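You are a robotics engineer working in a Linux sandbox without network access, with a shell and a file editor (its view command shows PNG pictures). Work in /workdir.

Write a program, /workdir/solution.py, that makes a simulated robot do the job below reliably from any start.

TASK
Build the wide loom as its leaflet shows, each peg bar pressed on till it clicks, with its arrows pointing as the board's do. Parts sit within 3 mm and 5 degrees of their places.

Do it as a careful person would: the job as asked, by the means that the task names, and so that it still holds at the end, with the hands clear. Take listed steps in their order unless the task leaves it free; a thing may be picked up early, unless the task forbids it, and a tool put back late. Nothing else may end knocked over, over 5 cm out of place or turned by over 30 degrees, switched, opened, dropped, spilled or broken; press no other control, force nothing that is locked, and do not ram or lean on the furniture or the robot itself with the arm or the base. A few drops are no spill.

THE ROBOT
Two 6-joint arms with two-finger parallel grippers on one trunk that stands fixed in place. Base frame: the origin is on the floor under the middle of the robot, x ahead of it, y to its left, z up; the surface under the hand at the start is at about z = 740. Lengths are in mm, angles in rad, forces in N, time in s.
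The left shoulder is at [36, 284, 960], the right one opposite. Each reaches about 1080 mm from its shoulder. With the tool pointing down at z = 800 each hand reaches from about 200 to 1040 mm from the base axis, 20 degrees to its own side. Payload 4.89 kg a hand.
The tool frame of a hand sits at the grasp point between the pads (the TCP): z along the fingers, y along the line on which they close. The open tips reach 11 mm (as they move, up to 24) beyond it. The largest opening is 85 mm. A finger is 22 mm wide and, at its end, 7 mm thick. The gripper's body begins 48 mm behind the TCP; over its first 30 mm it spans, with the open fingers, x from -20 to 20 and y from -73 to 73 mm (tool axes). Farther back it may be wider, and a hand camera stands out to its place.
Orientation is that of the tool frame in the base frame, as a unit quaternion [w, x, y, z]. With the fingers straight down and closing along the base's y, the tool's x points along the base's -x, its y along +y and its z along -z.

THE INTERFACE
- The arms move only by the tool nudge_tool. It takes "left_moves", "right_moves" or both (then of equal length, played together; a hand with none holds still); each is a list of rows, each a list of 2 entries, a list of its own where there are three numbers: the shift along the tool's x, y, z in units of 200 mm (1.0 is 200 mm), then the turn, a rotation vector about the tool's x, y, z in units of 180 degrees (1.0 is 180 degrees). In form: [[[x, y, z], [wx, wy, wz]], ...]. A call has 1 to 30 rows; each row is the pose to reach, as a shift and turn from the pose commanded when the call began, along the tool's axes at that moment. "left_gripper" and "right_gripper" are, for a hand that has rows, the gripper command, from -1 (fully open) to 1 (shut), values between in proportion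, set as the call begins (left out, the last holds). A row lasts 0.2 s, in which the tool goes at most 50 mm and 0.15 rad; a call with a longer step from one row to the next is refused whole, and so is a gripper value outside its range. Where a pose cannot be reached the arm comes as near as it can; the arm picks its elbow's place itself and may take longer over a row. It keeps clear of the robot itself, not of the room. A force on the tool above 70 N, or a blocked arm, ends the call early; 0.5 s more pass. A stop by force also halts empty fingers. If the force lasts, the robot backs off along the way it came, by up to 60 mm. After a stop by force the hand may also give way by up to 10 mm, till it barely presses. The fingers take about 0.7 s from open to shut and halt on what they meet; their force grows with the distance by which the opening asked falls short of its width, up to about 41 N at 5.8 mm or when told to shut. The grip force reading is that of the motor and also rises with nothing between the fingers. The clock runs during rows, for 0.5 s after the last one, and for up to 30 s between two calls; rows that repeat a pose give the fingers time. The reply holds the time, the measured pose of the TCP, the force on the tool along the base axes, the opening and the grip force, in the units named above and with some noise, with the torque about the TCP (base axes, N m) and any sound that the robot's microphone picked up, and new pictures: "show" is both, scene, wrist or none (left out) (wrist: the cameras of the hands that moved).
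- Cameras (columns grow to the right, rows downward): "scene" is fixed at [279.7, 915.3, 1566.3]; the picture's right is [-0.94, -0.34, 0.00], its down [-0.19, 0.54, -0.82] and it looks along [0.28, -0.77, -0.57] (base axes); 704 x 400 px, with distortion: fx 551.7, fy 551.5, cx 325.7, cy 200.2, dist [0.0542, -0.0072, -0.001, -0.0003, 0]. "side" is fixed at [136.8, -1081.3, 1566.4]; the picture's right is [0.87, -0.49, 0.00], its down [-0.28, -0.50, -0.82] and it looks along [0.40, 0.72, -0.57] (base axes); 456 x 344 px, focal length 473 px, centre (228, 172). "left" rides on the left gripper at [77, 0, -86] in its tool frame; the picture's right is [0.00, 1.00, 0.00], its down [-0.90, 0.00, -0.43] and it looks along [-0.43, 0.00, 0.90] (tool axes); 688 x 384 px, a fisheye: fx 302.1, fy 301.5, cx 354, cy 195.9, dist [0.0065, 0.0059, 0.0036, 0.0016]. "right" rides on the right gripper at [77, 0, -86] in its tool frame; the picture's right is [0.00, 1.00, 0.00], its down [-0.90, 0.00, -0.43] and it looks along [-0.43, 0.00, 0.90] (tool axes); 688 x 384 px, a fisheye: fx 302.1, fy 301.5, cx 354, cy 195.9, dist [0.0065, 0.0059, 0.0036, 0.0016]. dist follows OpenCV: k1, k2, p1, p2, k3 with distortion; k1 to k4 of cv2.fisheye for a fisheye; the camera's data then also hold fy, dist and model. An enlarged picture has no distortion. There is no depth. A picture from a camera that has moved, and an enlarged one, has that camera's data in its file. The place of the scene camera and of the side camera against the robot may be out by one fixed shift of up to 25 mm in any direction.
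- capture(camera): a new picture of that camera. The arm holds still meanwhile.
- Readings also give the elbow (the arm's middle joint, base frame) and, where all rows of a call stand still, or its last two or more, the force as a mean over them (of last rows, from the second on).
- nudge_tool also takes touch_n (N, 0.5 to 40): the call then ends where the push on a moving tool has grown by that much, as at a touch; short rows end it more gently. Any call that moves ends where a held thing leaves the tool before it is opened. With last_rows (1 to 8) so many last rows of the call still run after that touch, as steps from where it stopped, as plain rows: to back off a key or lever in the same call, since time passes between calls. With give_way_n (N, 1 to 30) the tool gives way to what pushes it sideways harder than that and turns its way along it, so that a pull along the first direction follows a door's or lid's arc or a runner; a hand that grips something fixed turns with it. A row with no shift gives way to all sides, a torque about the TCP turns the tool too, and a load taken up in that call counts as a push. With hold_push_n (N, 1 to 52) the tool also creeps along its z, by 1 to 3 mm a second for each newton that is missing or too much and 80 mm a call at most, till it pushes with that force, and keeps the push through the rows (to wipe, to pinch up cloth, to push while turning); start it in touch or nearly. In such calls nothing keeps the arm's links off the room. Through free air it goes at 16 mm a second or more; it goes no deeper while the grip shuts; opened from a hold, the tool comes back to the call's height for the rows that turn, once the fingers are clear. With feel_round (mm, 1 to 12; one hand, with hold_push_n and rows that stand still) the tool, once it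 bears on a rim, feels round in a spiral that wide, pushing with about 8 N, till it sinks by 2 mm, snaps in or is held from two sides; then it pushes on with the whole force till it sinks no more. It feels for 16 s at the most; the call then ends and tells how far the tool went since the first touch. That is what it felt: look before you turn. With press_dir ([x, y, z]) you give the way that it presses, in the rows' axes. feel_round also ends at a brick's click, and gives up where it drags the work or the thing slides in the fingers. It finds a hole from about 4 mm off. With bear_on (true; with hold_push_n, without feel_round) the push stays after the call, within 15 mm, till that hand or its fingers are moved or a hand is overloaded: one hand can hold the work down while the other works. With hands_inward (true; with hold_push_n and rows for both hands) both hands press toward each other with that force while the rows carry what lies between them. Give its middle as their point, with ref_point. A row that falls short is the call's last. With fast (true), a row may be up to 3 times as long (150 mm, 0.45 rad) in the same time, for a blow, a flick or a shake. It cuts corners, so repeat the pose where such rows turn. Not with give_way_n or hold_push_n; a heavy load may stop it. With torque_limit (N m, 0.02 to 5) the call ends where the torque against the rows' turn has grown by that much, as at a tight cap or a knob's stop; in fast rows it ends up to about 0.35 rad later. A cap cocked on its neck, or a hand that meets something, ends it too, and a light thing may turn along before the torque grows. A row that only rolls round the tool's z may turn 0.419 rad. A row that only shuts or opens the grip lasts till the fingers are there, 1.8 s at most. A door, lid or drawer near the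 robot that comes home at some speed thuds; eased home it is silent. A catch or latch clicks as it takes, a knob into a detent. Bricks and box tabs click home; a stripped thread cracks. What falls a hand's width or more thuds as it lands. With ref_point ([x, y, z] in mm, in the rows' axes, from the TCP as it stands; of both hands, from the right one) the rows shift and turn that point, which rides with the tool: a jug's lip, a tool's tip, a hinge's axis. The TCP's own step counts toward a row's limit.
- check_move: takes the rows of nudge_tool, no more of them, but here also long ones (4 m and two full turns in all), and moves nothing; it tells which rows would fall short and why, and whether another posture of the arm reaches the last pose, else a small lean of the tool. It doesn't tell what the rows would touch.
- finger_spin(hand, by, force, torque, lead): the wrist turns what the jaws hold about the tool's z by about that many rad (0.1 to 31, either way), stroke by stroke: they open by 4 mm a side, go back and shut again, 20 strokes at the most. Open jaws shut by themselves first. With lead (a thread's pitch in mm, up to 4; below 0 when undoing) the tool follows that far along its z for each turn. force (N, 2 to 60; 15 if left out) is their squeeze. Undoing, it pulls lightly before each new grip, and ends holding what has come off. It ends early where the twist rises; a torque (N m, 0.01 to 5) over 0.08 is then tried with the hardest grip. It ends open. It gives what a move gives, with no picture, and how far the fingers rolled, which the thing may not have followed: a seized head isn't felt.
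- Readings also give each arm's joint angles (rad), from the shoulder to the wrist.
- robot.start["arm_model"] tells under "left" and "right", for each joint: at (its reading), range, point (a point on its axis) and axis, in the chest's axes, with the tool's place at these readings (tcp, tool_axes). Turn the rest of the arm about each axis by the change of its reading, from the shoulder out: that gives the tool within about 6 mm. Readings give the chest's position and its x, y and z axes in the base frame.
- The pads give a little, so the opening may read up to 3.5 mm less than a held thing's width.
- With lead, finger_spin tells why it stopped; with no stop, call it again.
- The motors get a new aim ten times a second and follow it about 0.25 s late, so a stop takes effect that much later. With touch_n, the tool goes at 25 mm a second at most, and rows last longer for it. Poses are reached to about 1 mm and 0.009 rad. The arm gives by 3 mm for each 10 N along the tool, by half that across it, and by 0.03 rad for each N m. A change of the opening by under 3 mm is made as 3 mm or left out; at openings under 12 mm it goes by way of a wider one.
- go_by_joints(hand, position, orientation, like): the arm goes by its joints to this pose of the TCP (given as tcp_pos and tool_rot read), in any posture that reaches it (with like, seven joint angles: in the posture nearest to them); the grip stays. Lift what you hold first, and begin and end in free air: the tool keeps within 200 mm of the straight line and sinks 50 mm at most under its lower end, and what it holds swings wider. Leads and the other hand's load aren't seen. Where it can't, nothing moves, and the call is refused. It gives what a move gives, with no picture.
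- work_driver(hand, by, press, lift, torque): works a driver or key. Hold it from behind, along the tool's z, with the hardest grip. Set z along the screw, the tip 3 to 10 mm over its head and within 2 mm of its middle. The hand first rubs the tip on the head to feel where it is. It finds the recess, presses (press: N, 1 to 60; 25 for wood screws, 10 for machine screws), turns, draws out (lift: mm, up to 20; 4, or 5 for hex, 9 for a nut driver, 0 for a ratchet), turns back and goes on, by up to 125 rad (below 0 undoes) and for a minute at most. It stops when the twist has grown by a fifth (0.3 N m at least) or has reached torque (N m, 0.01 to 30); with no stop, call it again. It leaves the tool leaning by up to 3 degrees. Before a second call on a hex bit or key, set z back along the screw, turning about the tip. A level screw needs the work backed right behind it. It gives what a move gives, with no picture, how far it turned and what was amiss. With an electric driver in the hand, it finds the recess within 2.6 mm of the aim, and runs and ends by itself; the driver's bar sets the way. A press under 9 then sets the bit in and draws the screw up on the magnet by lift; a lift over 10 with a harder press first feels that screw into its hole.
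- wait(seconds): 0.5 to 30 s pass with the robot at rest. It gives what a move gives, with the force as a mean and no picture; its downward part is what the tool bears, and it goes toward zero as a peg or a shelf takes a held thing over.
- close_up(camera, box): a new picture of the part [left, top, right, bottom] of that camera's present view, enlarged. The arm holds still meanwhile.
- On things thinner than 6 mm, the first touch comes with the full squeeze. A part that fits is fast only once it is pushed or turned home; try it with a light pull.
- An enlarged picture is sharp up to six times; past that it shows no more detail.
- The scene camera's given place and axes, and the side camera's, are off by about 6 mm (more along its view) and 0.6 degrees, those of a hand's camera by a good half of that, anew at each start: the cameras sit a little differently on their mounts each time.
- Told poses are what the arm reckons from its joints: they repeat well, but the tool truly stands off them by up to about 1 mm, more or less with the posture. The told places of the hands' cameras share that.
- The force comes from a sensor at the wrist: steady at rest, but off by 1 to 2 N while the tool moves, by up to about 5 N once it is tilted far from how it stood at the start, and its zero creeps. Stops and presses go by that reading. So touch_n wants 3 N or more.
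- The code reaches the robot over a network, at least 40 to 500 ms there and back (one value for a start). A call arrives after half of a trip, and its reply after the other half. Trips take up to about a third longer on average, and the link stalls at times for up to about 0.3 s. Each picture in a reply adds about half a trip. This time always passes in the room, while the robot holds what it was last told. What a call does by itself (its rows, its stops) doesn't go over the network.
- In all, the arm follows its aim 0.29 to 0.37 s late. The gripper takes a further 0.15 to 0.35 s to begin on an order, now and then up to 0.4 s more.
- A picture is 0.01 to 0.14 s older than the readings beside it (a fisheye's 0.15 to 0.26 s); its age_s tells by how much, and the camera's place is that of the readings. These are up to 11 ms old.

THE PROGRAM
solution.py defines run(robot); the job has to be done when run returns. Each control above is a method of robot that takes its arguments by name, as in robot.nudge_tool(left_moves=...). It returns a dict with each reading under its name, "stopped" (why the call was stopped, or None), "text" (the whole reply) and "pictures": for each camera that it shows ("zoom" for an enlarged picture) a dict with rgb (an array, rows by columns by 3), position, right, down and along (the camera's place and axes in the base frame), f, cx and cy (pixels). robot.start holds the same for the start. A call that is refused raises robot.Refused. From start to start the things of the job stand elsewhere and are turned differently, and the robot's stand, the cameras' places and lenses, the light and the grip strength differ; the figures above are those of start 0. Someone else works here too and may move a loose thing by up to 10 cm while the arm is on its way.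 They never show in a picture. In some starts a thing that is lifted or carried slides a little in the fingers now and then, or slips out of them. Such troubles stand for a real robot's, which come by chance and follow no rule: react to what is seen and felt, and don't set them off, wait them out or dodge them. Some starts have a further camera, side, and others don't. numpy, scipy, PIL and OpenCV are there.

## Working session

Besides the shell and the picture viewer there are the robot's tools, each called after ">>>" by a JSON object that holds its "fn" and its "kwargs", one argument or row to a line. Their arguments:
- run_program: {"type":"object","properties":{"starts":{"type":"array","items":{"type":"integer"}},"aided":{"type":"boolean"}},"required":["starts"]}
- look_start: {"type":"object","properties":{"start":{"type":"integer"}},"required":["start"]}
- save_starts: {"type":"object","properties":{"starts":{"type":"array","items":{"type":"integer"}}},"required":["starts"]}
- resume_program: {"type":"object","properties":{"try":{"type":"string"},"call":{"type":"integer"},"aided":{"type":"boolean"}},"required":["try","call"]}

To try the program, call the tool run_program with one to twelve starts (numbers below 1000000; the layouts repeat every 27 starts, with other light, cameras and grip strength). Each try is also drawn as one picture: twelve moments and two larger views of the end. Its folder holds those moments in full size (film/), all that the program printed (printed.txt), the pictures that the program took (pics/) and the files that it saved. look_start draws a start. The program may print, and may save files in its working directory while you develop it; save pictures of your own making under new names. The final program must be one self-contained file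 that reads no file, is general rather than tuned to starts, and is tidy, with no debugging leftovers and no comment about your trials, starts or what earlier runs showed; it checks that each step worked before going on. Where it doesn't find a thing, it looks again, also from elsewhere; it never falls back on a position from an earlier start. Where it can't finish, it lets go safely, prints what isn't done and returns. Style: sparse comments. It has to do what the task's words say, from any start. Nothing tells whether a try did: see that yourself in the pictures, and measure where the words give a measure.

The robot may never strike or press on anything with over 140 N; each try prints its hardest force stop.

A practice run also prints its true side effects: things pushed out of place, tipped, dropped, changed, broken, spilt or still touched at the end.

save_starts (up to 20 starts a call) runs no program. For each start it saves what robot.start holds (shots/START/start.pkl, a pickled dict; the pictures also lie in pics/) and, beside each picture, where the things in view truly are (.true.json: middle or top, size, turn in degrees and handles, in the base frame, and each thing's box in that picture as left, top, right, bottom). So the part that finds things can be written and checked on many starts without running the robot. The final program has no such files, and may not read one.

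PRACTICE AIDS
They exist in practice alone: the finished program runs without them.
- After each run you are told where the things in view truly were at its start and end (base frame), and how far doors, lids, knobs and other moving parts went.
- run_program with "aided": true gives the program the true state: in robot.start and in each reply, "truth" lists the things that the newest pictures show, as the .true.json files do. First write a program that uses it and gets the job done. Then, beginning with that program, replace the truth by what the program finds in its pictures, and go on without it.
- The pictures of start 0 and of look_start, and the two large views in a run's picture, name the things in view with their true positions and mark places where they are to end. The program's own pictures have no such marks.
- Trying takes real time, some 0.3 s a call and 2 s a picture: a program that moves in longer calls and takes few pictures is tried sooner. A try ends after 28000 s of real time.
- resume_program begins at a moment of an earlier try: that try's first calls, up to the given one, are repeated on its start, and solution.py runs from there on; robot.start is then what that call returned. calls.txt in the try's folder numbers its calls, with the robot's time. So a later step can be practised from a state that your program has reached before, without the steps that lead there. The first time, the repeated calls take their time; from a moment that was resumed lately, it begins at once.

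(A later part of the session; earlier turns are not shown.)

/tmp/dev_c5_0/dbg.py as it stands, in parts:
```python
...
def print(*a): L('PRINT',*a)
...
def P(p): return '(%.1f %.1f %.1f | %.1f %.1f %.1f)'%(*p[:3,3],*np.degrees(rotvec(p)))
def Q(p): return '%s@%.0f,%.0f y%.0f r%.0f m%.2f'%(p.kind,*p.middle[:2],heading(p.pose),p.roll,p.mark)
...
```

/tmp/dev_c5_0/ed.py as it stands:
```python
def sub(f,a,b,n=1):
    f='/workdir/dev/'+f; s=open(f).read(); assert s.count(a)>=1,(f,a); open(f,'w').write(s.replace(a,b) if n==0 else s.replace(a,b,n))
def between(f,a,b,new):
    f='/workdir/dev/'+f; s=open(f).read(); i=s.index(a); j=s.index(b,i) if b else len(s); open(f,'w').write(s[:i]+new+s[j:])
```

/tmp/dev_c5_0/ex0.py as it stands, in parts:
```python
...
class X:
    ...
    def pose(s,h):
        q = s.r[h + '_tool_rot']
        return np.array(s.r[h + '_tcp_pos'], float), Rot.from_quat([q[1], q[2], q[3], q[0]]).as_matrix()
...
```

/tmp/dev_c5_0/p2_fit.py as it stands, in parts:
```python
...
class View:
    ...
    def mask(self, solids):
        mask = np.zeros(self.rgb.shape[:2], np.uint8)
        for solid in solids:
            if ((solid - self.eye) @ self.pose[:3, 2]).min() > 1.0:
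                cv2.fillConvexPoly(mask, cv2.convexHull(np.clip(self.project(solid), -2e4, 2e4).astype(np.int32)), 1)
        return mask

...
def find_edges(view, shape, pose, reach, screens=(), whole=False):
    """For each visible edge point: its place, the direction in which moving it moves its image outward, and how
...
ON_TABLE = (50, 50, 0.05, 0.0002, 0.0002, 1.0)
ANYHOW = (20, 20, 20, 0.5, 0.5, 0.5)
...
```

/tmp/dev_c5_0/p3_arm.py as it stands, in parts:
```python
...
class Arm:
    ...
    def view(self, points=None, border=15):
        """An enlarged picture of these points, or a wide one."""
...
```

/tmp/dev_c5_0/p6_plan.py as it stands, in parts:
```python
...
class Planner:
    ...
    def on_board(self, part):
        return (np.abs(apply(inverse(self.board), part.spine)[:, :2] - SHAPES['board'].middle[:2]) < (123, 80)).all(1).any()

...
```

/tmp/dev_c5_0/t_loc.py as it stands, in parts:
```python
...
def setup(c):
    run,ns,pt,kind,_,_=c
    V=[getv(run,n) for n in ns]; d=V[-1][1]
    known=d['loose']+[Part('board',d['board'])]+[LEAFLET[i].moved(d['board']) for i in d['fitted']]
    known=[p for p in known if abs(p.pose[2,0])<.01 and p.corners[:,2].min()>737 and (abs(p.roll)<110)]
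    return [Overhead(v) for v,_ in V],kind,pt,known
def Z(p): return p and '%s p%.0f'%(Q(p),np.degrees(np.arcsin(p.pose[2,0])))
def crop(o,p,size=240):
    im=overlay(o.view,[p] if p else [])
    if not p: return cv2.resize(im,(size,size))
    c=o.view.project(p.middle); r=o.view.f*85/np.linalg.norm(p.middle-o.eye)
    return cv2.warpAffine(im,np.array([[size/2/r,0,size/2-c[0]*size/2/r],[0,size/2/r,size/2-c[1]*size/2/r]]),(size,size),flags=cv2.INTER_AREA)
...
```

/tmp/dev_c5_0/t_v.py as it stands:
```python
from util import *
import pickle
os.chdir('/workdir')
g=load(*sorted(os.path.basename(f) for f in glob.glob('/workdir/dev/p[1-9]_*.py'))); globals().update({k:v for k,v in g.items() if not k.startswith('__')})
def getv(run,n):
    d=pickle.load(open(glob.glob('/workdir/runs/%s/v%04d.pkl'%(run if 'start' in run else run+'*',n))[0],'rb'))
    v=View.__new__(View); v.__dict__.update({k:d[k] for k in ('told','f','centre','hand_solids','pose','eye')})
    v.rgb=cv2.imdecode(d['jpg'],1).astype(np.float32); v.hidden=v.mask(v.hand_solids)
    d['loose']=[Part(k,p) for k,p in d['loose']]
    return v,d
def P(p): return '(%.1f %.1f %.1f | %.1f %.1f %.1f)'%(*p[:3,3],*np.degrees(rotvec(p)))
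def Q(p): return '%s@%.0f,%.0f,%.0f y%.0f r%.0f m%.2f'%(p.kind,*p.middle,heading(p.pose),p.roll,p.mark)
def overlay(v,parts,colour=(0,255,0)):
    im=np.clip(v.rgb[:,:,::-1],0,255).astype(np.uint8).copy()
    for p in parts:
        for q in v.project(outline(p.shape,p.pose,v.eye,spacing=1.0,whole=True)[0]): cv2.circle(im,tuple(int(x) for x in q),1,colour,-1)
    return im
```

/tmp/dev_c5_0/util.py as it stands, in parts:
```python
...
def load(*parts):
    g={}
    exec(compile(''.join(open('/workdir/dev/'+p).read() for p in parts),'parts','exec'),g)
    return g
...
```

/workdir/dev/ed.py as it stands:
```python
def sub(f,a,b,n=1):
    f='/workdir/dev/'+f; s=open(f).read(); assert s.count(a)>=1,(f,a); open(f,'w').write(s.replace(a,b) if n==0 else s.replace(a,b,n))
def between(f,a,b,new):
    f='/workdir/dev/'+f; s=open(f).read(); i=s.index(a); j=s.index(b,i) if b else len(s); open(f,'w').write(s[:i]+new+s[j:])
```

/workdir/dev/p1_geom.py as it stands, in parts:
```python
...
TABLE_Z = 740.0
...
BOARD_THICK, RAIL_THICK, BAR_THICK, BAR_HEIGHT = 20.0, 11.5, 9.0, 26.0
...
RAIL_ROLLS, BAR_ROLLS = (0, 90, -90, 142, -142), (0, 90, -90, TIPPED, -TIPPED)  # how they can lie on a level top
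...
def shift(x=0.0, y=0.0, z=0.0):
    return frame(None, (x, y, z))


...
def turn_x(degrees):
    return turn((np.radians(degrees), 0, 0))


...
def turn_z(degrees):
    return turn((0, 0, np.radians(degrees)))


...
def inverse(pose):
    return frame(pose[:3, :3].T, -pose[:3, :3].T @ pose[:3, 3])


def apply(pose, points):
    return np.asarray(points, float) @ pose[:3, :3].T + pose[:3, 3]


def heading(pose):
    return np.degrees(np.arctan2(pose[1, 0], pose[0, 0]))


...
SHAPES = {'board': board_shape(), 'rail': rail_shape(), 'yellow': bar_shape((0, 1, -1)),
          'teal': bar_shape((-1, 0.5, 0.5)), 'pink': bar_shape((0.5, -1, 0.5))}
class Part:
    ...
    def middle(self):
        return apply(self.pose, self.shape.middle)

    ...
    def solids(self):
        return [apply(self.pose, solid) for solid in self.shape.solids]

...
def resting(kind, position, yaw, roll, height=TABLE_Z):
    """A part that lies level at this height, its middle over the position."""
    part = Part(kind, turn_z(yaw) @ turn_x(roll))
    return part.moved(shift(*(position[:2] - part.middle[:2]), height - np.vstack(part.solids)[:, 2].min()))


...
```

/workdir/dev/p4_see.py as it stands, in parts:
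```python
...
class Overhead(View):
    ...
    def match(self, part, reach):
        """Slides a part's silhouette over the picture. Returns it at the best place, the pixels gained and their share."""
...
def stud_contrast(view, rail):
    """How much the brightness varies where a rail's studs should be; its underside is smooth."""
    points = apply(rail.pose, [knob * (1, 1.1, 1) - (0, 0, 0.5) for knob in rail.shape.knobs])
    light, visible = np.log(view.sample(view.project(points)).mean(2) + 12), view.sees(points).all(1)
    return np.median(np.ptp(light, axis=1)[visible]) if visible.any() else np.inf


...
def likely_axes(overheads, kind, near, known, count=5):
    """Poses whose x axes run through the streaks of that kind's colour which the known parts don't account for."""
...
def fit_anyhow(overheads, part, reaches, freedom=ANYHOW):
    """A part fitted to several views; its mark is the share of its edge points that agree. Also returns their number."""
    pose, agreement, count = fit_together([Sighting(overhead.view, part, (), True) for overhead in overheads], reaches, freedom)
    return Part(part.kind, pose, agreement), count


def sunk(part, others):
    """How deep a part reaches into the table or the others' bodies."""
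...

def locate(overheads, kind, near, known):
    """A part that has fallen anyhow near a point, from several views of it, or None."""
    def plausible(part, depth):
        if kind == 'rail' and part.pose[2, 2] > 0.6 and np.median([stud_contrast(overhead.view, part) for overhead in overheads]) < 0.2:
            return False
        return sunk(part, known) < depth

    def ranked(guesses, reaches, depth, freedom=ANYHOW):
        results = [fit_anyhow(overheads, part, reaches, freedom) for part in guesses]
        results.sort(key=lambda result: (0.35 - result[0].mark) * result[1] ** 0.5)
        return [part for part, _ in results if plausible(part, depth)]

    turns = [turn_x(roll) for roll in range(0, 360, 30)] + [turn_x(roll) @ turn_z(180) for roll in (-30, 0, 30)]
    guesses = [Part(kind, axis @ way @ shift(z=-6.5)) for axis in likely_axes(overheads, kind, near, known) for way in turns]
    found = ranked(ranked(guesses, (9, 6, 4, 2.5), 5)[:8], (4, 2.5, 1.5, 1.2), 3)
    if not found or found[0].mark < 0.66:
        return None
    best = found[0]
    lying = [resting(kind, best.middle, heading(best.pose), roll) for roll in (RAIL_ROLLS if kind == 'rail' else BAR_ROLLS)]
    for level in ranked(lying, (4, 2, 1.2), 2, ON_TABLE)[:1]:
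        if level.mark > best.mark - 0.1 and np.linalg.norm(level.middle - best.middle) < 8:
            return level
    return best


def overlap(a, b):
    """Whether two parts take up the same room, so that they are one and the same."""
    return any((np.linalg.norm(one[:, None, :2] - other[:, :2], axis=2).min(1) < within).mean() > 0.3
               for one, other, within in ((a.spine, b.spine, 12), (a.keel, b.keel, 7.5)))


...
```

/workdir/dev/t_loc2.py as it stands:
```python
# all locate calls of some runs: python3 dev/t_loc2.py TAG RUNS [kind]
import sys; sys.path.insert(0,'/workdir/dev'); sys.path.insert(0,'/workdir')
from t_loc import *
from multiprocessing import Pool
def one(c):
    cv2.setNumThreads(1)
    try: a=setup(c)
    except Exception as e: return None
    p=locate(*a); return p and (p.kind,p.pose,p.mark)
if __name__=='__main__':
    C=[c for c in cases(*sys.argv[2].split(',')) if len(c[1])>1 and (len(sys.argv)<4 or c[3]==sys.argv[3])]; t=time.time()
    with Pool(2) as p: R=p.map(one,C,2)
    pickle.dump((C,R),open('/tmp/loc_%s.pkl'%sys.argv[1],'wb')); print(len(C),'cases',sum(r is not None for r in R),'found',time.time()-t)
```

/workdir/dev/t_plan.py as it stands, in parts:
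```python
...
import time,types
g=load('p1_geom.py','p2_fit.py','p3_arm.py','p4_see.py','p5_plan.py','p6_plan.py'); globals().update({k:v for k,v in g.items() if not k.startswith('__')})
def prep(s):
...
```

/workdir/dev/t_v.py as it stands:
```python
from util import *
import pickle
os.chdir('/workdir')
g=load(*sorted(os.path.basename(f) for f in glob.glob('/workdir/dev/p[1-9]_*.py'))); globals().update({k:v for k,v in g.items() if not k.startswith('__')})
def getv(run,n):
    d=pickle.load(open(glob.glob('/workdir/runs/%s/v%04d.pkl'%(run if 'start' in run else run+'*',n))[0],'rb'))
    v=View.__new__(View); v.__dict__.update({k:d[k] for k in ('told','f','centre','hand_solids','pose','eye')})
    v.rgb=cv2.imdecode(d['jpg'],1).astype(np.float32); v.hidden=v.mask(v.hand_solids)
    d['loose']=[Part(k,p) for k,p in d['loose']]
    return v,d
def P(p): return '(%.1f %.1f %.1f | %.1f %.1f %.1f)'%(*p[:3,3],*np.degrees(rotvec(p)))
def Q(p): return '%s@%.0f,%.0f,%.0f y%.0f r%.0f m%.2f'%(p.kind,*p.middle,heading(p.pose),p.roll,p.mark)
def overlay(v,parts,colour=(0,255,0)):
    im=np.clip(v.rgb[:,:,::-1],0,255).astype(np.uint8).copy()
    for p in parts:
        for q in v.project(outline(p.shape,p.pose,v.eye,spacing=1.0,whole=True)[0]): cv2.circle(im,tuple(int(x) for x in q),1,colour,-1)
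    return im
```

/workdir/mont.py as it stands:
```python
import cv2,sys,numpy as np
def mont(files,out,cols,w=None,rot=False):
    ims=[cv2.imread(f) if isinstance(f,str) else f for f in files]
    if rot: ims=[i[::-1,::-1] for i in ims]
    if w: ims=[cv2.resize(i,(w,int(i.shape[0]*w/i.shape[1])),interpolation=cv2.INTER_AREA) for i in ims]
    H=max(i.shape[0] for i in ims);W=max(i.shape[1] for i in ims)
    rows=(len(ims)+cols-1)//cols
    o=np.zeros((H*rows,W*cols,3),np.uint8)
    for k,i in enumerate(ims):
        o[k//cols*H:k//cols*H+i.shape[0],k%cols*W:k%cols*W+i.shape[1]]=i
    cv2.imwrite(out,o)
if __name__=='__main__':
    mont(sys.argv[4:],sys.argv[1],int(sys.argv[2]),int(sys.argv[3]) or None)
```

View /workdir/pics/a.png

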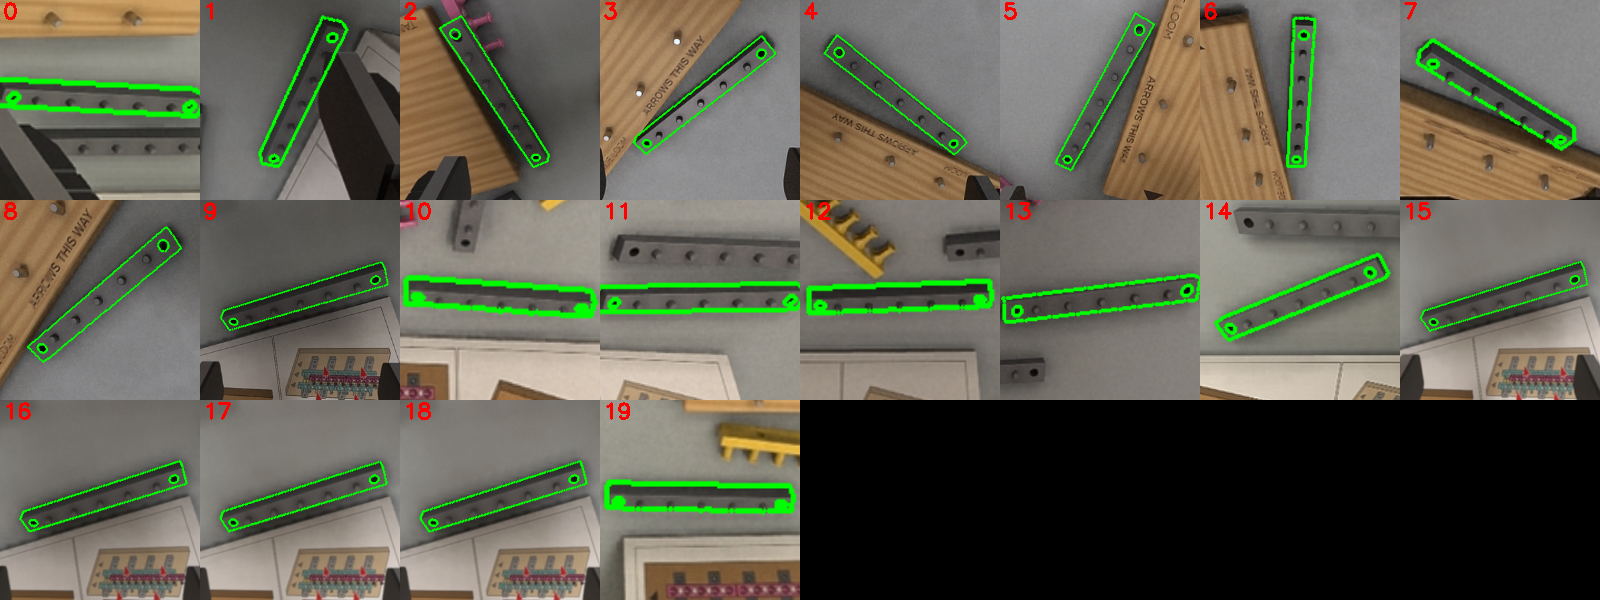

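```bash
cd /workdir; OMP_NUM_THREADS=1 python3 dev/t_loc2.py new 022,023,024,025; cat > /tmp/cmp_loc.py <<'E'
import sys; sys.path.insert(0,'/workdir/dev'); sys.path.insert(0,'/workdir')
from t_loc import *
(C,A),(_,B)=[pickle.load(open('/tmp/loc_%s.pkl'%t,'rb')) for t in sys.argv[1:3]]
for i,(c,a,b) in enumerate(zip(C,A,B)):
    a,b=[x and Part(*x) for x in (a,b)]
    if bool(a)!=bool(b) or (a and (np.linalg.norm(a.middle-b.middle)>2 or abs(abs(a.roll)-abs(b.roll))>6)): print(i,c[0][2:],c[1][-1],Z(a),'->',Z(b))
E
python3 /tmp/cmp_loc.py old new
```

```text
208 cases 157 found 350.17258286476135
42 3_start21 76 None -> rail@621,51,767 y153 r141 m0.99 p0
47 3_start21 220 None -> rail@621,51,767 y153 r142 m0.99 p0
50 3_start21 259 None -> rail@621,52,767 y153 r142 m0.98 p-0
56 3_start21 403 None -> rail@620,52,767 y153 r146 m0.98 p0
97 4_start18 213 None -> rail@683,-9,762 y174 r179 m0.89 p-15
99 4_start18 257 None -> rail@552,119,748 y120 r142 m0.88 p0
127 4_start25 148 None -> rail@712,-16,766 y36 r134 m0.86 p-0
138 4_start25 289 rail@546,-161,751 y31 r-16 m0.78 p-0 -> rail@545,-160,748 y30 r-142 m0.94 p-0
141 4_start25 340 None -> rail@545,-161,748 y31 r-142 m0.94 p-0
142 4_start25 347 rail@546,-164,752 y31 r40 m0.83 p-0 -> rail@544,-161,748 y31 r-142 m0.81 p-0
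145 4_start25 368 rail@546,-163,746 y31 r142 m0.92 p-0 -> rail@545,-161,748 y31 r-142 m0.83 p-0
148 4_start25 424 rail@546,-162,746 y32 r-140 m0.90 p-0 -> rail@546,-161,748 y32 r-142 m0.90 p-0
150 4_start25 478 rail@546,-164,752 y-149 r-40 m0.85 p0 -> rail@545,-161,748 y-149 r142 m0.88 p0
152 4_start25 492 rail@546,-164,752 y31 r40 m0.83 p-0 -> rail@544,-161,748 y31 r-142 m0.82 p0
154 4_start25 510 None -> rail@545,-161,748 y-149 r142 m0.94 p0
158 4_start25 554 rail@546,-164,752 y31 r40 m0.81 p-0 -> rail@544,-161,748 y31 r-142 m0.82 p0
159 4_start25 561 None -> rail@545,-161,748 y-149 r142 m0.93 p0
161 4_start25 575 None -> rail@545,-161,748 y31 r-142 m0.95 p-0
164 4_start25 628 rail@546,-162,746 y31 r-140 m0.90 p-1 -> rail@546,-161,748 y32 r-142 m0.90 p0
174 4_start25 752 None -> rail@545,-161,748 y31 r-142 m0.95 p-0
179 4_start25 840 rail@548,-163,747 y-149 r-148 m0.70 p1 -> rail@546,-160,748 y-148 r142 m0.92 p0
206 5_start45 122 rail@971,89,746 y90 r127 m0.78 p-0 -> rail@970,88,748 y90 r0 m0.81 p-0
```

```bash
cd /workdir; cat > /tmp/a.py <<'E'
import sys; sys.path.insert(0,'/workdir/dev'); sys.path.insert(0,'/workdir')
from t_loc import *
C,B=pickle.load(open('/tmp/loc_new.pkl','rb'))
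for i,(c,b) in enumerate(zip(C,B)):
    if b is None: print(i,c[0][2:],c[1][-1],c[2],c[3],c[4],end=' | ')
print()
for i in (131,133,135):
    c=C[i]; os_,kind,pt,known=setup(c); print(c[:3],[Q(p) for p in known if p.kind=='rail'])
    for ax in likely_axes(os_,kind,pt,known): print('  ',P(ax))
    for r in (0,90,-90,142,-142):
        p,n=fit_anyhow(os_,resting('rail',np.array([545,-160.]),30,r),(4,2,1.2),ON_TABLE); print('   ',Z(p),n)
E
python3 /tmp/a.py
```

```text
7 3_start15 122 [940. -92.] rail False | 19 3_start18 126 [986.  82.] rail False | 21 3_start18 155 [986. 202.] rail False | 22 3_start18 163 [986. -38.] rail False | 23 3_start18 213 [990.  11.] rail False | 24 3_start18 221 [1056.  128.] rail False | 26 3_start18 247 [1056.  248.] rail False | 27 3_start18 254 [1056.    8.] rail False | 49 3_start21 252 [ 407. -115.] rail False | 51 3_start21 267 [ 527. -235.] rail False | 52 3_start21 289 [ 431. -326.] rail False | 53 3_start21 314 [ 431. -206.] rail False | 54 3_start21 349 [265. -68.] rail False | 55 3_start21 361 [ 385. -188.] rail False | 59 3_start22 408 [713. -53.] teal False | 60 3_start22 416 [711. -53.] teal False | 61 3_start22 424 [712. -53.] teal False | 74 3_start23 326 [399. -94.] rail False | 79 4_start1 92 [638.  50.] rail True | 93 4_start18 51 [782.  26.] rail True | 94 4_start18 71 [662.  26.] rail False | 96 4_start18 132 [ 686. -105.] rail True | 107 4_start21 91 [734.  45.] rail True | 130 4_start25 221 [ 545. -160.] rail False | 132 4_start25 247 [ 545. -161.] rail False | 134 4_start25 261 [ 545. -160.] rail False | 136 4_start25 275 [ 545. -160.] rail False | 139 4_start25 311 [ 545. -160.] rail False | 143 4_start25 354 [ 546. -164.] rail False | 146 4_start25 375 [ 546. -163.] rail False | 147 4_start25 417 [682.  49.] rail False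 | 149 4_start25 456 [ 545. -161.] rail False | 151 4_start25 485 [ 546. -164.] rail False | 153 4_start25 499 [ 546. -164.] rail False | 155 4_start25 521 [ 545. -162.] rail False | 157 4_start25 547 [ 545. -161.] rail False | 163 4_start25 589 [ 544. -161.] rail False | 165 4_start25 635 [ 547. -161.] rail False | 166 4_start25 642 [682.  49.] rail False | 167 4_start25 666 [562.  49.] rail False | 168 4_start25 673 [682. 169.] rail False | 169 4_start25 680 [682. -71.] rail False | 170 4_start25 687 [802.  49.] rail False | 171 4_start25 731 [682.  49.] rail False | 172 4_start25 738 [ 546. -162.] rail False | 173 4_start25 745 [682.  49.] rail False | 175 4_start25 775 [562.  49.] rail False | 176 4_start25 782 [682. 169.] rail False | 177 4_start25 789 [682. -71.] rail False | 178 4_start25 796 [802.  49.] rail False | 204 4_start6 241 [762. 185.] yellow True | 
('024_start25', [236, 238, 240], array([ 425., -160.])) ['rail@682,124,768 y-0 r-0 m0.00', 'rail@682,74,768 y-0 r-0 m0.00', 'rail@681,-26,768 y-0 r-0 m0.00']
   (542.1 -161.5 749.3 | 1.1 -4.3 29.9)
    rail@547,-162,748 y31 r0 m0.56 p-0 531
    rail@546,-162,748 y30 r90 m0.47 p-0 477
    rail@547,-162,748 y30 r-90 m0.61 p-0 505
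    rail@547,-163,748 y31 r142 m0.80 p-0 444
    rail@545,-161,748 y30 r-142 m0.89 p-0 451
('024_start25', [250, 252, 254], array([545., -40.])) ['rail@682,124,768 y-0 r-0 m0.00', 'rail@682,74,768 y-0 r-0 m0.00', 'rail@681,-26,768 y-0 r-0 m0.00']
   (553.7 -156.3 749.1 | -0.9 3.9 24.5)
   (558.0 -155.6 749.8 | -1.0 3.1 35.3)
   (579.4 -133.4 745.8 | 0.6 -1.2 49.2)
    rail@546,-163,748 y30 r0 m0.51 p-0 505
    rail@545,-161,748 y30 r90 m0.52 p0 465
    rail@545,-162,748 y29 r-90 m0.43 p0 482
    rail@546,-163,748 y31 r142 m0.60 p-0 444
    rail@545,-160,748 y30 r-142 m0.82 p0 452
('024_start25', [264, 266, 268], array([ 545., -280.])) ['rail@682,124,768 y-0 r-0 m0.00', 'rail@682,74,768 y-0 r-0 m0.00', 'rail@681,-26,768 y-0 r-0 m0.00']
   (540.2 -163.4 744.5 | -0.1 0.2 36.3)
   (539.7 -162.9 744.1 | 0.0 0.0 -144.4)
   (555.5 -156.8 745.0 | 0.0 -0.1 39.9)
    rail@546,-160,748 y31 r-0 m0.68 p0 456
    rail@546,-161,748 y31 r90 m0.60 p-0 438
    rail@546,-161,748 y29 r-90 m0.56 p-0 416
    rail@547,-163,748 y31 r142 m0.90 p-0 404
    rail@545,-160,748 y31 r-142 m0.97 p0 401
```

```bash
cd /workdir; cat > /tmp/a.py <<'E'
import sys; sys.path.insert(0,'/workdir/dev'); sys.path.insert(0,'/workdir')
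from t_loc import *
C,B=pickle.load(open('/tmp/loc_new.pkl','rb'))
for i in (130,132,139):
    c=C[i]; os_,kind,pt,known=setup(c); print(c[:3],[Q(p) for p in known if p.kind=='rail'])
    ax=likely_axes(os_,kind,pt,known)
    for a in ax: print('  ',P(a))
    for r in (0,142,-142):
        p,n=fit_anyhow(os_,resting('rail',np.array([545,-160.]),30,r),(4,2,1.2),ON_TABLE); print('   ',Z(p),n)
    turns = [turn_x(roll) for roll in range(0, 360, 30)]
    R=[fit_anyhow(os_,Part(kind, axis @ way @ shift(z=-6.5)),(9,6,4,2.5)) for axis in ax for way in turns]
    R.sort(key=lambda result: (0.35 - result[0].mark) * result[1] ** 0.5)
    for p,n in R[:8]: print('      ',Z(p),n,'sunk %.1f'%sunk(p,known),np.round([stud_contrast(o.view,p) for o in os_],2))
E
python3 /tmp/a.py
```

```text
('024_start25', [217, 219, 221], array([ 545., -160.])) ['rail@682,124,768 y-0 r-0 m0.00', 'rail@682,74,768 y-0 r-0 m0.00', 'rail@681,-26,768 y-0 r-0 m0.00']
   (545.7 -162.1 751.0 | 0.3 -1.1 29.6)
   (564.2 -154.8 748.1 | -1.0 2.9 36.6)
   (579.1 -138.4 749.9 | 2.1 -4.9 46.5)
    rail@546,-160,748 y30 r0 m0.57 p-0 603
    rail@547,-163,748 y30 r142 m0.82 p0 523
    rail@545,-160,748 y30 r-142 m0.96 p-0 523
       rail@547,-163,752 y30 r37 m0.83 p-0 609 sunk -0.5 [0.09 0.09 0.33]
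       rail@547,-163,752 y30 r38 m0.81 p-0 613 sunk -0.5 [0.09 0.09 0.33]
       rail@546,-161,743 y30 r-153 m0.82 p-0 515 sunk 5.4 [0.1  0.28 0.38]
       rail@546,-161,743 y30 r-170 m0.78 p-0 502 sunk 5.6 [0.11 0.29 0.07]
       rail@547,-163,745 y30 r125 m0.75 p-0 525 sunk 3.9 [1.03 0.12 0.29]
       rail@547,-163,745 y30 r125 m0.74 p-0 525 sunk 4.0 [1.04 0.12 0.29]
       rail@556,-155,743 y31 r-152 m0.72 p-1 513 sunk 6.1 [0.08 0.27 0.13]
       rail@547,-162,749 y30 r14 m0.67 p0 600 sunk 1.1 [0.09 0.13 0.25]
('024_start25', [243, 245, 247], array([ 545., -161.])) ['rail@682,124,768 y-0 r-0 m0.00', 'rail@682,74,768 y-0 r-0 m0.00', 'rail@681,-26,768 y-0 r-0 m0.00']
   (546.0 -162.9 749.7 | 0.7 -2.6 30.2)
   (564.2 -152.0 748.0 | -1.0 3.0 38.9)
    rail@545,-160,748 y30 r-0 m0.55 p-0 603
    rail@547,-163,748 y30 r142 m0.84 p-0 522
    rail@545,-160,748 y30 r-142 m0.96 p-0 523
       rail@546,-161,743 y30 r-152 m0.80 p-0 516 sunk 5.6 [0.08 0.28 0.35]
       rail@546,-161,743 y30 r-152 m0.77 p-0 517 sunk 5.5 [0.09 0.29 0.38]
       rail@547,-163,748 y30 r27 m0.70 p-0 606 sunk 3.1 [0.08 0.09 0.28]
       rail@547,-163,748 y30 r28 m0.69 p-0 606 sunk 3.0 [0.09 0.09 0.28]
       rail@547,-164,745 y30 r125 m0.69 p-0 518 sunk 4.2 [1.05 0.22 0.3 ]
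       rail@547,-164,745 y30 r125 m0.68 p-0 520 sunk 4.2 [1.04 0.22 0.3 ]
       rail@545,-160,747 y30 r-55 m0.64 p-0 582 sunk 4.1 [0.33 0.1  0.18]
       rail@566,-149,742 y31 r-151 m0.61 p-1 509 sunk 6.9 [0.09 0.27 0.3 ]
('024_start25', [307, 309, 311], array([ 545., -160.])) ['rail@682,124,768 y-0 r-0 m0.00', 'rail@682,74,768 y-0 r-0 m0.00', 'rail@681,-26,768 y-0 r-0 m0.00']
   (545.6 -163.6 751.3 | 0.3 -1.1 31.2)
   (555.9 -153.9 748.6 | -0.6 2.4 28.7)
    rail@545,-161,748 y31 r0 m0.54 p-0 603
    rail@546,-164,748 y31 r142 m0.84 p0 522
    rail@545,-161,748 y31 r-142 m0.93 p-0 522
       rail@546,-164,752 y31 r38 m0.84 p-0 606 sunk 0.1 [0.09 0.09 0.34]
       rail@546,-162,742 y31 r-152 m0.79 p-0 514 sunk 6.0 [0.1  0.28 0.39]
       rail@546,-164,751 y31 r36 m0.74 p-0 604 sunk 0.2 [0.09 0.1  0.33]
       rail@546,-162,742 y31 r-152 m0.77 p-0 514 sunk 6.2 [0.11 0.28 0.38]
       rail@551,-158,742 y31 r-152 m0.72 p-0 512 sunk 6.8 [0.09 0.26 0.14]
       rail@547,-165,744 y31 r125 m0.69 p-0 521 sunk 4.8 [1.09 0.21 0.28]
       rail@547,-165,744 y31 r125 m0.69 p-0 521 sunk 4.8 [1.09 0.21 0.28]
       rail@547,-164,748 y31 r27 m0.66 p0 604 sunk 3.6 [0.08 0.08 0.29]
```

```bash
cd /workdir; cat > /tmp/e.py <<'E'
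import sys; sys.path.insert(0,'/workdir/dev')
from ed import *
between('p4_see.py',"    def ranked(guesses, reaches, depth","def overlap(","""    def ranked(guesses, reaches, freedom=ANYHOW):
        results = [fit_anyhow(overheads, part, reaches, freedom) for part in guesses]
        return [part for part, count in sorted(results, key=lambda result: (0.35 - result[0].mark) * result[1] ** 0.5)]

    turns = [turn_x(roll) for roll in range(0, 360, 30)] + [turn_x(roll) @ turn_z(180) for roll in (-30, 0, 30)]
    axes = likely_axes(overheads, kind, near, known)
    rough = ranked([Part(kind, axis @ way @ shift(z=-6.5)) for axis in axes for way in turns], (9, 6, 4, 2.5))
    free = ranked([part for part in rough if plausible(part, 5)][:8], (4, 2.5, 1.5, 1.2))
    free = [part for part in free if plausible(part, 3)][:1]
    level = [resting(kind, part.middle, heading(part.pose), roll, TABLE_Z + height) for part in rough[:1] + free
             for roll in (RAIL_ROLLS if kind == 'rail' else BAR_ROLLS) for height in (0, BOARD_THICK)]
    level = [part for part in ranked(level, (5, 3, 2, 1.2), ON_TABLE) if plausible(part, 2)][:1]
    found = [part for part in free + level if part.mark >= 0.66]
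    return max(found, key=lambda part: part.mark + 0.08 * (part in level), default=None)


""")
E
python3 /tmp/e.py;  OMP_NUM_THREADS=1 python3 dev/t_loc2.py new2 022,023,024,025; python3 /tmp/cmp_loc.py new new2
```

```text
208 cases 180 found 441.9859278202057
19 3_start18 126 None -> rail@990,87,748 y90 r142 m0.79 p0
22 3_start18 163 None -> rail@986,76,748 y90 r-142 m0.68 p-0
118 4_start23 85 rail@648,-147,748 y67 r-90 m0.78 p0 -> rail@653,-149,748 y67 r90 m0.80 p-0
127 4_start25 148 rail@712,-16,766 y36 r134 m0.86 p-0 -> rail@710,-13,768 y35 r-142 m0.86 p-0
130 4_start25 221 None -> rail@545,-160,748 y-150 r142 m0.96 p0
132 4_start25 247 None -> rail@545,-160,748 y30 r-142 m0.96 p-0
134 4_start25 261 None -> rail@545,-160,748 y30 r-142 m0.95 p-0
136 4_start25 275 None -> rail@545,-160,748 y30 r-142 m0.95 p-0
139 4_start25 311 None -> rail@545,-161,748 y-149 r142 m0.94 p0
143 4_start25 354 None -> rail@545,-161,748 y31 r-142 m0.96 p-0
145 4_start25 368 rail@545,-161,748 y31 r-142 m0.83 p-0 -> rail@546,-163,746 y31 r142 m0.92 p-0
146 4_start25 375 None -> rail@545,-161,748 y31 r-142 m0.93 p-0
147 4_start25 417 None -> rail@532,-157,768 y-148 r-142 m0.67 p0
149 4_start25 456 None -> rail@545,-161,748 y-149 r142 m0.96 p0
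151 4_start25 485 None -> rail@545,-161,748 y-149 r142 m0.95 p-0
153 4_start25 499 None -> rail@545,-161,748 y31 r-142 m0.94 p-0
155 4_start25 521 None -> rail@545,-161,748 y-149 r142 m0.95 p0
157 4_start25 547 None -> rail@545,-161,748 y31 r-142 m0.95 p-0
163 4_start25 589 None -> rail@545,-161,748 y31 r-142 m0.94 p-0
165 4_start25 635 None -> rail@545,-161,748 y31 r-142 m0.93 p-0
166 4_start25 642 None -> rail@546,-160,748 y32 r-142 m0.89 p-0
169 4_start25 680 None -> rail@545,-161,748 y31 r-142 m0.96 p0
171 4_start25 731 None -> rail@546,-160,748 y32 r-142 m0.88 p-0
172 4_start25 738 None -> rail@545,-161,748 y31 r-142 m0.94 p-0
173 4_start25 745 None -> rail@546,-161,748 y-148 r142 m0.91 p0
177 4_start25 789 None -> rail@544,-161,748 y31 r-142 m0.96 p0
```

```bash
cd /workdir; cat > /tmp/e.py <<'E'
import sys; sys.path.insert(0,'/workdir/dev')
from ed import *
sub('p4_see.py',"""    level = [resting(kind, part.middle, heading(part.pose), roll, TABLE_Z + height) for part in rough[:1] + free
             for roll in (RAIL_ROLLS if kind == 'rail' else BAR_ROLLS) for height in (0, BOARD_THICK)]
""","""    level = [resting(kind, part.middle, heading(part.pose), roll, TABLE_Z + BOARD_THICK * over_board(board, [part.middle]))
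             for part in rough[:1] + free for roll in (RAIL_ROLLS if kind == 'rail' else BAR_ROLLS)]
""")
sub('p4_see.py','''def locate(overheads, kind, near, known):
    """A part that has fallen anyhow near a point, from several views of it, or None."""
''','''def over_board(board, points):
    return (np.abs(apply(inverse(board), points) - SHAPES['board'].middle)[:, :2] < (123, 80)).all(1).any()


def locate(overheads, kind, near, known):
    """A part that has fallen anyhow near a point, from several views of it, or None."""
    board = next(part.pose for part in known if part.kind == 'board')

''')
sub('p6_plan.py',"(np.abs(apply(inverse(self.board), part.spine)[:, :2] - SHAPES['board'].middle[:2]) < (123, 80)).all(1).any()","over_board(self.board, part.spine)")
E
python3 /tmp/e.py; cat > /tmp/a.py <<'E'
import sys; sys.path.insert(0,'/workdir/dev'); sys.path.insert(0,'/workdir')
from t_loc import *
C,B=pickle.load(open('/tmp/loc_new2.pkl','rb')); ims=[]
for i in (19,22,118):
    c=C[i]; a=setup(c); p=locate(*a); print(Z(p),[ (t['middle'],t.get('turn')) for t in getv(c[0],c[1][-1])[1]['truth'] if 'rail' in t['name']])
    ims+=[crop(o,p,400) for o in a[0]]
mont(ims,'pics/a.png',3)
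E
python3 /tmp/a.py
```

```text
Traceback (most recent call last):
  File "/tmp/a.py", line 5, in <module>
    c=C[i]; a=setup(c); p=locate(*a); print(Z(p),[ (t['middle'],t.get('turn')) for t in getv(c[0],c[1][-1])[1]['truth'] if 'rail' in t['name']])
                                                                                        ~~~~~~~~~~~~~~~~~~~~~~^^^^^^^^^
KeyError: 'truth'
```

View /workdir/pics/a.png

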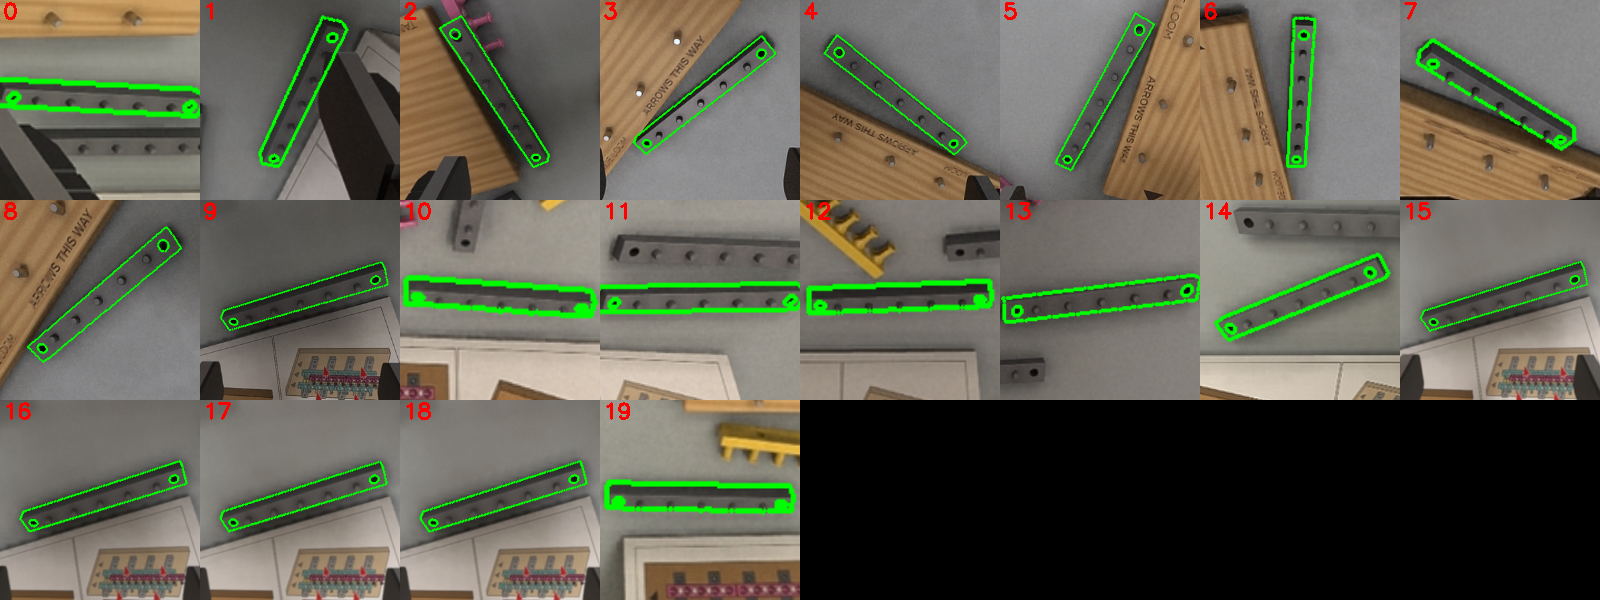

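```bash
cd /workdir; cat > /tmp/a.py <<'E'
import sys; sys.path.insert(0,'/workdir/dev'); sys.path.insert(0,'/workdir')
from t_loc import *
C,B=pickle.load(open('/tmp/loc_new2.pkl','rb')); ims=[]
for i in (19,22,118):
    c=C[i]; a=setup(c); p=locate(*a); print(Z(p),[Q(q) for q in a[3] if q.kind=='rail'])
    ims+=[crop(o,p,330) for o in a[0]]
mont(ims,'pics/a.png',3)
E
python3 /tmp/a.py
```

```text
rail@990,87,748 y90 r142 m0.79 p0 ['rail@970,88,748 y-90 r0 m0.00', 'rail@782,-26,768 y0 r-0 m0.00', 'rail@782,-126,768 y0 r-0 m0.00']
rail@986,76,748 y90 r-142 m0.68 p-0 ['rail@970,88,748 y-90 r0 m0.00', 'rail@782,-26,768 y0 r-0 m0.00', 'rail@782,-126,768 y0 r-0 m0.00']
rail@653,-149,748 y67 r90 m0.80 p-0 ['rail@864,44,748 y-93 r0 m0.00', 'rail@901,42,748 y-89 r0 m0.00', 'rail@765,-169,748 y-7 r0 m0.00']
```

View /workdir/pics/a.png

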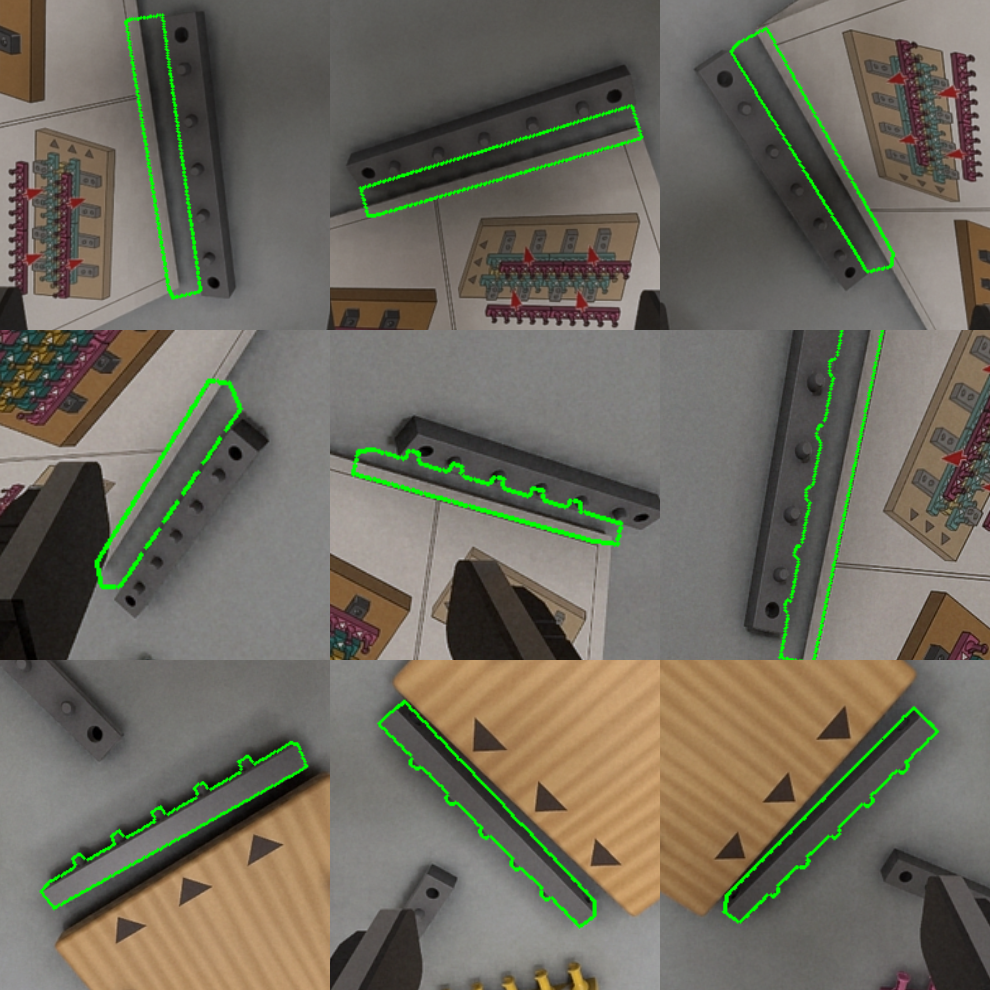

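```bash
cd /workdir; cat > /tmp/a.py <<'E'
import sys; sys.path.insert(0,'/workdir/dev'); sys.path.insert(0,'/workdir')
from t_loc import *
C,B=pickle.load(open('/tmp/loc_new2.pkl','rb')); ims=[]; out=[]
for i,(c,b) in enumerate(zip(C,B)):
    if b is None or b[0]!='rail' or ('24_start25' in c[0] and i>135): continue
    p=Part(*b); os_,kind,pt,known=setup(c)
    board=[q for q in known if q.kind=='board'][0].pose
    sh=[o.match(p,0)[2] for o in os_]
    col=[]
    for o in os_:
        m=o.view.mask([p.solids[0]])>0; m&=o.view.hidden==0
        col.append((np.log(o.view.rgb[m]+12)@p.shape.contrast).mean() if m.any() else np.nan)
    out.append((np.nanmean(col),i,Z(p),np.round(sh,2),over_board(board,p.spine)))
for o in sorted(out)[:22]: print('%.3f'%o[0],*o[1:])
print(sorted((round(float(np.median(o[3])),2),o[1]) for o in out if not o[4])[:12])
E
python3 /tmp/a.py
```

```text
-1.476 190 rail@616,-35,776 y9 r3 m0.95 p-6 [-0.49 -0.6  -0.48] True
-1.472 28 rail@775,33,774 y177 r1 m0.97 p-4 [ 0.16 -0.61 -0.71] True
-1.472 33 rail@775,33,774 y177 r2 m0.99 p-4 [-0.6  -0.21 -0.74] True
-1.469 34 rail@775,33,773 y177 r0 m0.98 p-4 [ 0.1  -0.6  -0.68] True
-1.462 129 rail@710,-13,768 y35 r-142 m0.98 p-0 [-0.88  0.02 -0.42] True
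-1.460 18 rail@775,33,774 y177 r7 m1.00 p-4 [-0.5  -0.45 -0.81] True
-1.458 29 rail@775,33,774 y177 r-2 m0.98 p-4 [ 0.12 -0.63 -0.69] True
-1.457 90 rail@634,-70,768 y19 r-90 m0.88 p-0 [-0.26 -0.21 -0.26] True
-1.455 127 rail@710,-13,768 y35 r-142 m0.86 p-0 [-0.87  0.07 -0.26] True
-1.453 80 rail@599,54,768 y71 r0 m0.94 p-0 [-0.38 -0.51 -0.52] True
-1.452 4 rail@607,-84,769 y17 r4 m0.94 p-0 [-0.54 -0.14 -0.41] True
-1.452 128 rail@710,-14,768 y36 r-142 m0.94 p-0 [-0.03 -0.28 -0.6 ] True
-1.450 203 rail@730,74,768 y-0 r-0 m0.89 p0 [-0.74 -0.79 -0.59] True
-1.449 30 rail@775,33,773 y177 r-2 m0.97 p-4 [-0.67 -0.58 -0.76] True
-1.448 65 rail@602,-27,765 y-116 r-88 m0.79 p14 [ 0.13  0.18 -0.17] True
-1.448 119 rail@569,7,758 y33 r-179 m0.98 p-12 [0.22 0.35 0.09] True
-1.446 199 rail@711,-46,768 y3 r-90 m0.90 p-0 [-0.54 -0.9  -0.84] True
-1.442 38 rail@620,116,748 y175 r90 m0.86 p0 [ 0.42  0.07 -0.17] False
-1.441 48 rail@619,50,772 y153 r-57 m0.89 p0 [-0.14 -0.42 -0.19] True
-1.439 103 rail@769,-61,767 y1 r119 m0.86 p-0 [-0.49 -0.78 -0.85] True
-1.435 72 rail@602,-27,765 y64 r90 m0.84 p-14 [0.7  0.21 0.18] True
-1.435 62 rail@602,-27,765 y64 r89 m0.80 p-14 [ 0.32  0.39 -0.16] True
[(-0.34, 95), (-0.32, 202), (-0.26, 32), (-0.14, 118), (-0.12, 19), (-0.08, 207), (-0.05, 206), (0.07, 38), (0.15, 22), (0.23, 9), (0.23, 187), (0.3, 108)]
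```

```bash
cd /workdir; cat > /tmp/a.py <<'E'
import sys; sys.path.insert(0,'/workdir/dev'); sys.path.insert(0,'/workdir')
from t_loc import *
C,B=pickle.load(open('/tmp/loc_new2.pkl','rb')); ims=[]; out=[]
def ends(view,part):
    _, outward, offset = find_edges(view, part.shape, part.pose, 2, whole=True)
    return np.abs(offset[np.abs(outward @ part.pose[:3, 0]) > 0.7]) < 0.8
for i,(c,b) in enumerate(zip(C,B)):
    if b is None: continue
    p=Part(*b); V=[getv(c[0],n)[0] for n in c[1]]
    out.append((np.concatenate([ends(v,p) for v in V]).mean(),i,c[0],Z(p)))
for o in sorted(out)[:16]: print('%.3f'%o[0],*o[1:])
E
python3 /tmp/a.py
```

```text
0.262 19 023_start18 rail@990,87,748 y90 r142 m0.79 p0
0.273 147 024_start25 rail@532,-157,768 y-148 r-142 m0.67 p0
0.306 22 023_start18 rail@986,76,748 y90 r-142 m0.68 p-0
0.352 8 023_start15 rail@957,-94,764 y88 r93 m0.66 p-0
0.440 32 023_start18 rail@883,-308,759 y59 r166 m0.68 p7
0.490 103 024_start18 rail@769,-61,767 y1 r119 m0.86 p-0
0.545 166 024_start25 rail@546,-160,748 y32 r-142 m0.89 p-0
0.556 112 024_start21 rail@838,16,748 y-120 r90 m0.81 p0
0.596 145 024_start25 rail@546,-163,746 y31 r142 m0.92 p-0
0.600 164 024_start25 rail@546,-161,748 y32 r-142 m0.91 p0
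0.627 9 023_start15 rail@940,-92,748 y88 r-90 m0.91 p-0
0.630 186 024_start3 rail@748,65,756 y118 r-93 m0.77 p7
0.636 180 024_start26 rail@652,215,748 y-4 r-90 m0.83 p-0
0.636 148 024_start25 rail@546,-161,748 y32 r-142 m0.90 p-0
0.636 173 024_start25 rail@546,-161,748 y-148 r142 m0.91 p0
0.658 197 024_start5 rail@885,265,748 y60 r-90 m0.81 p-0
```

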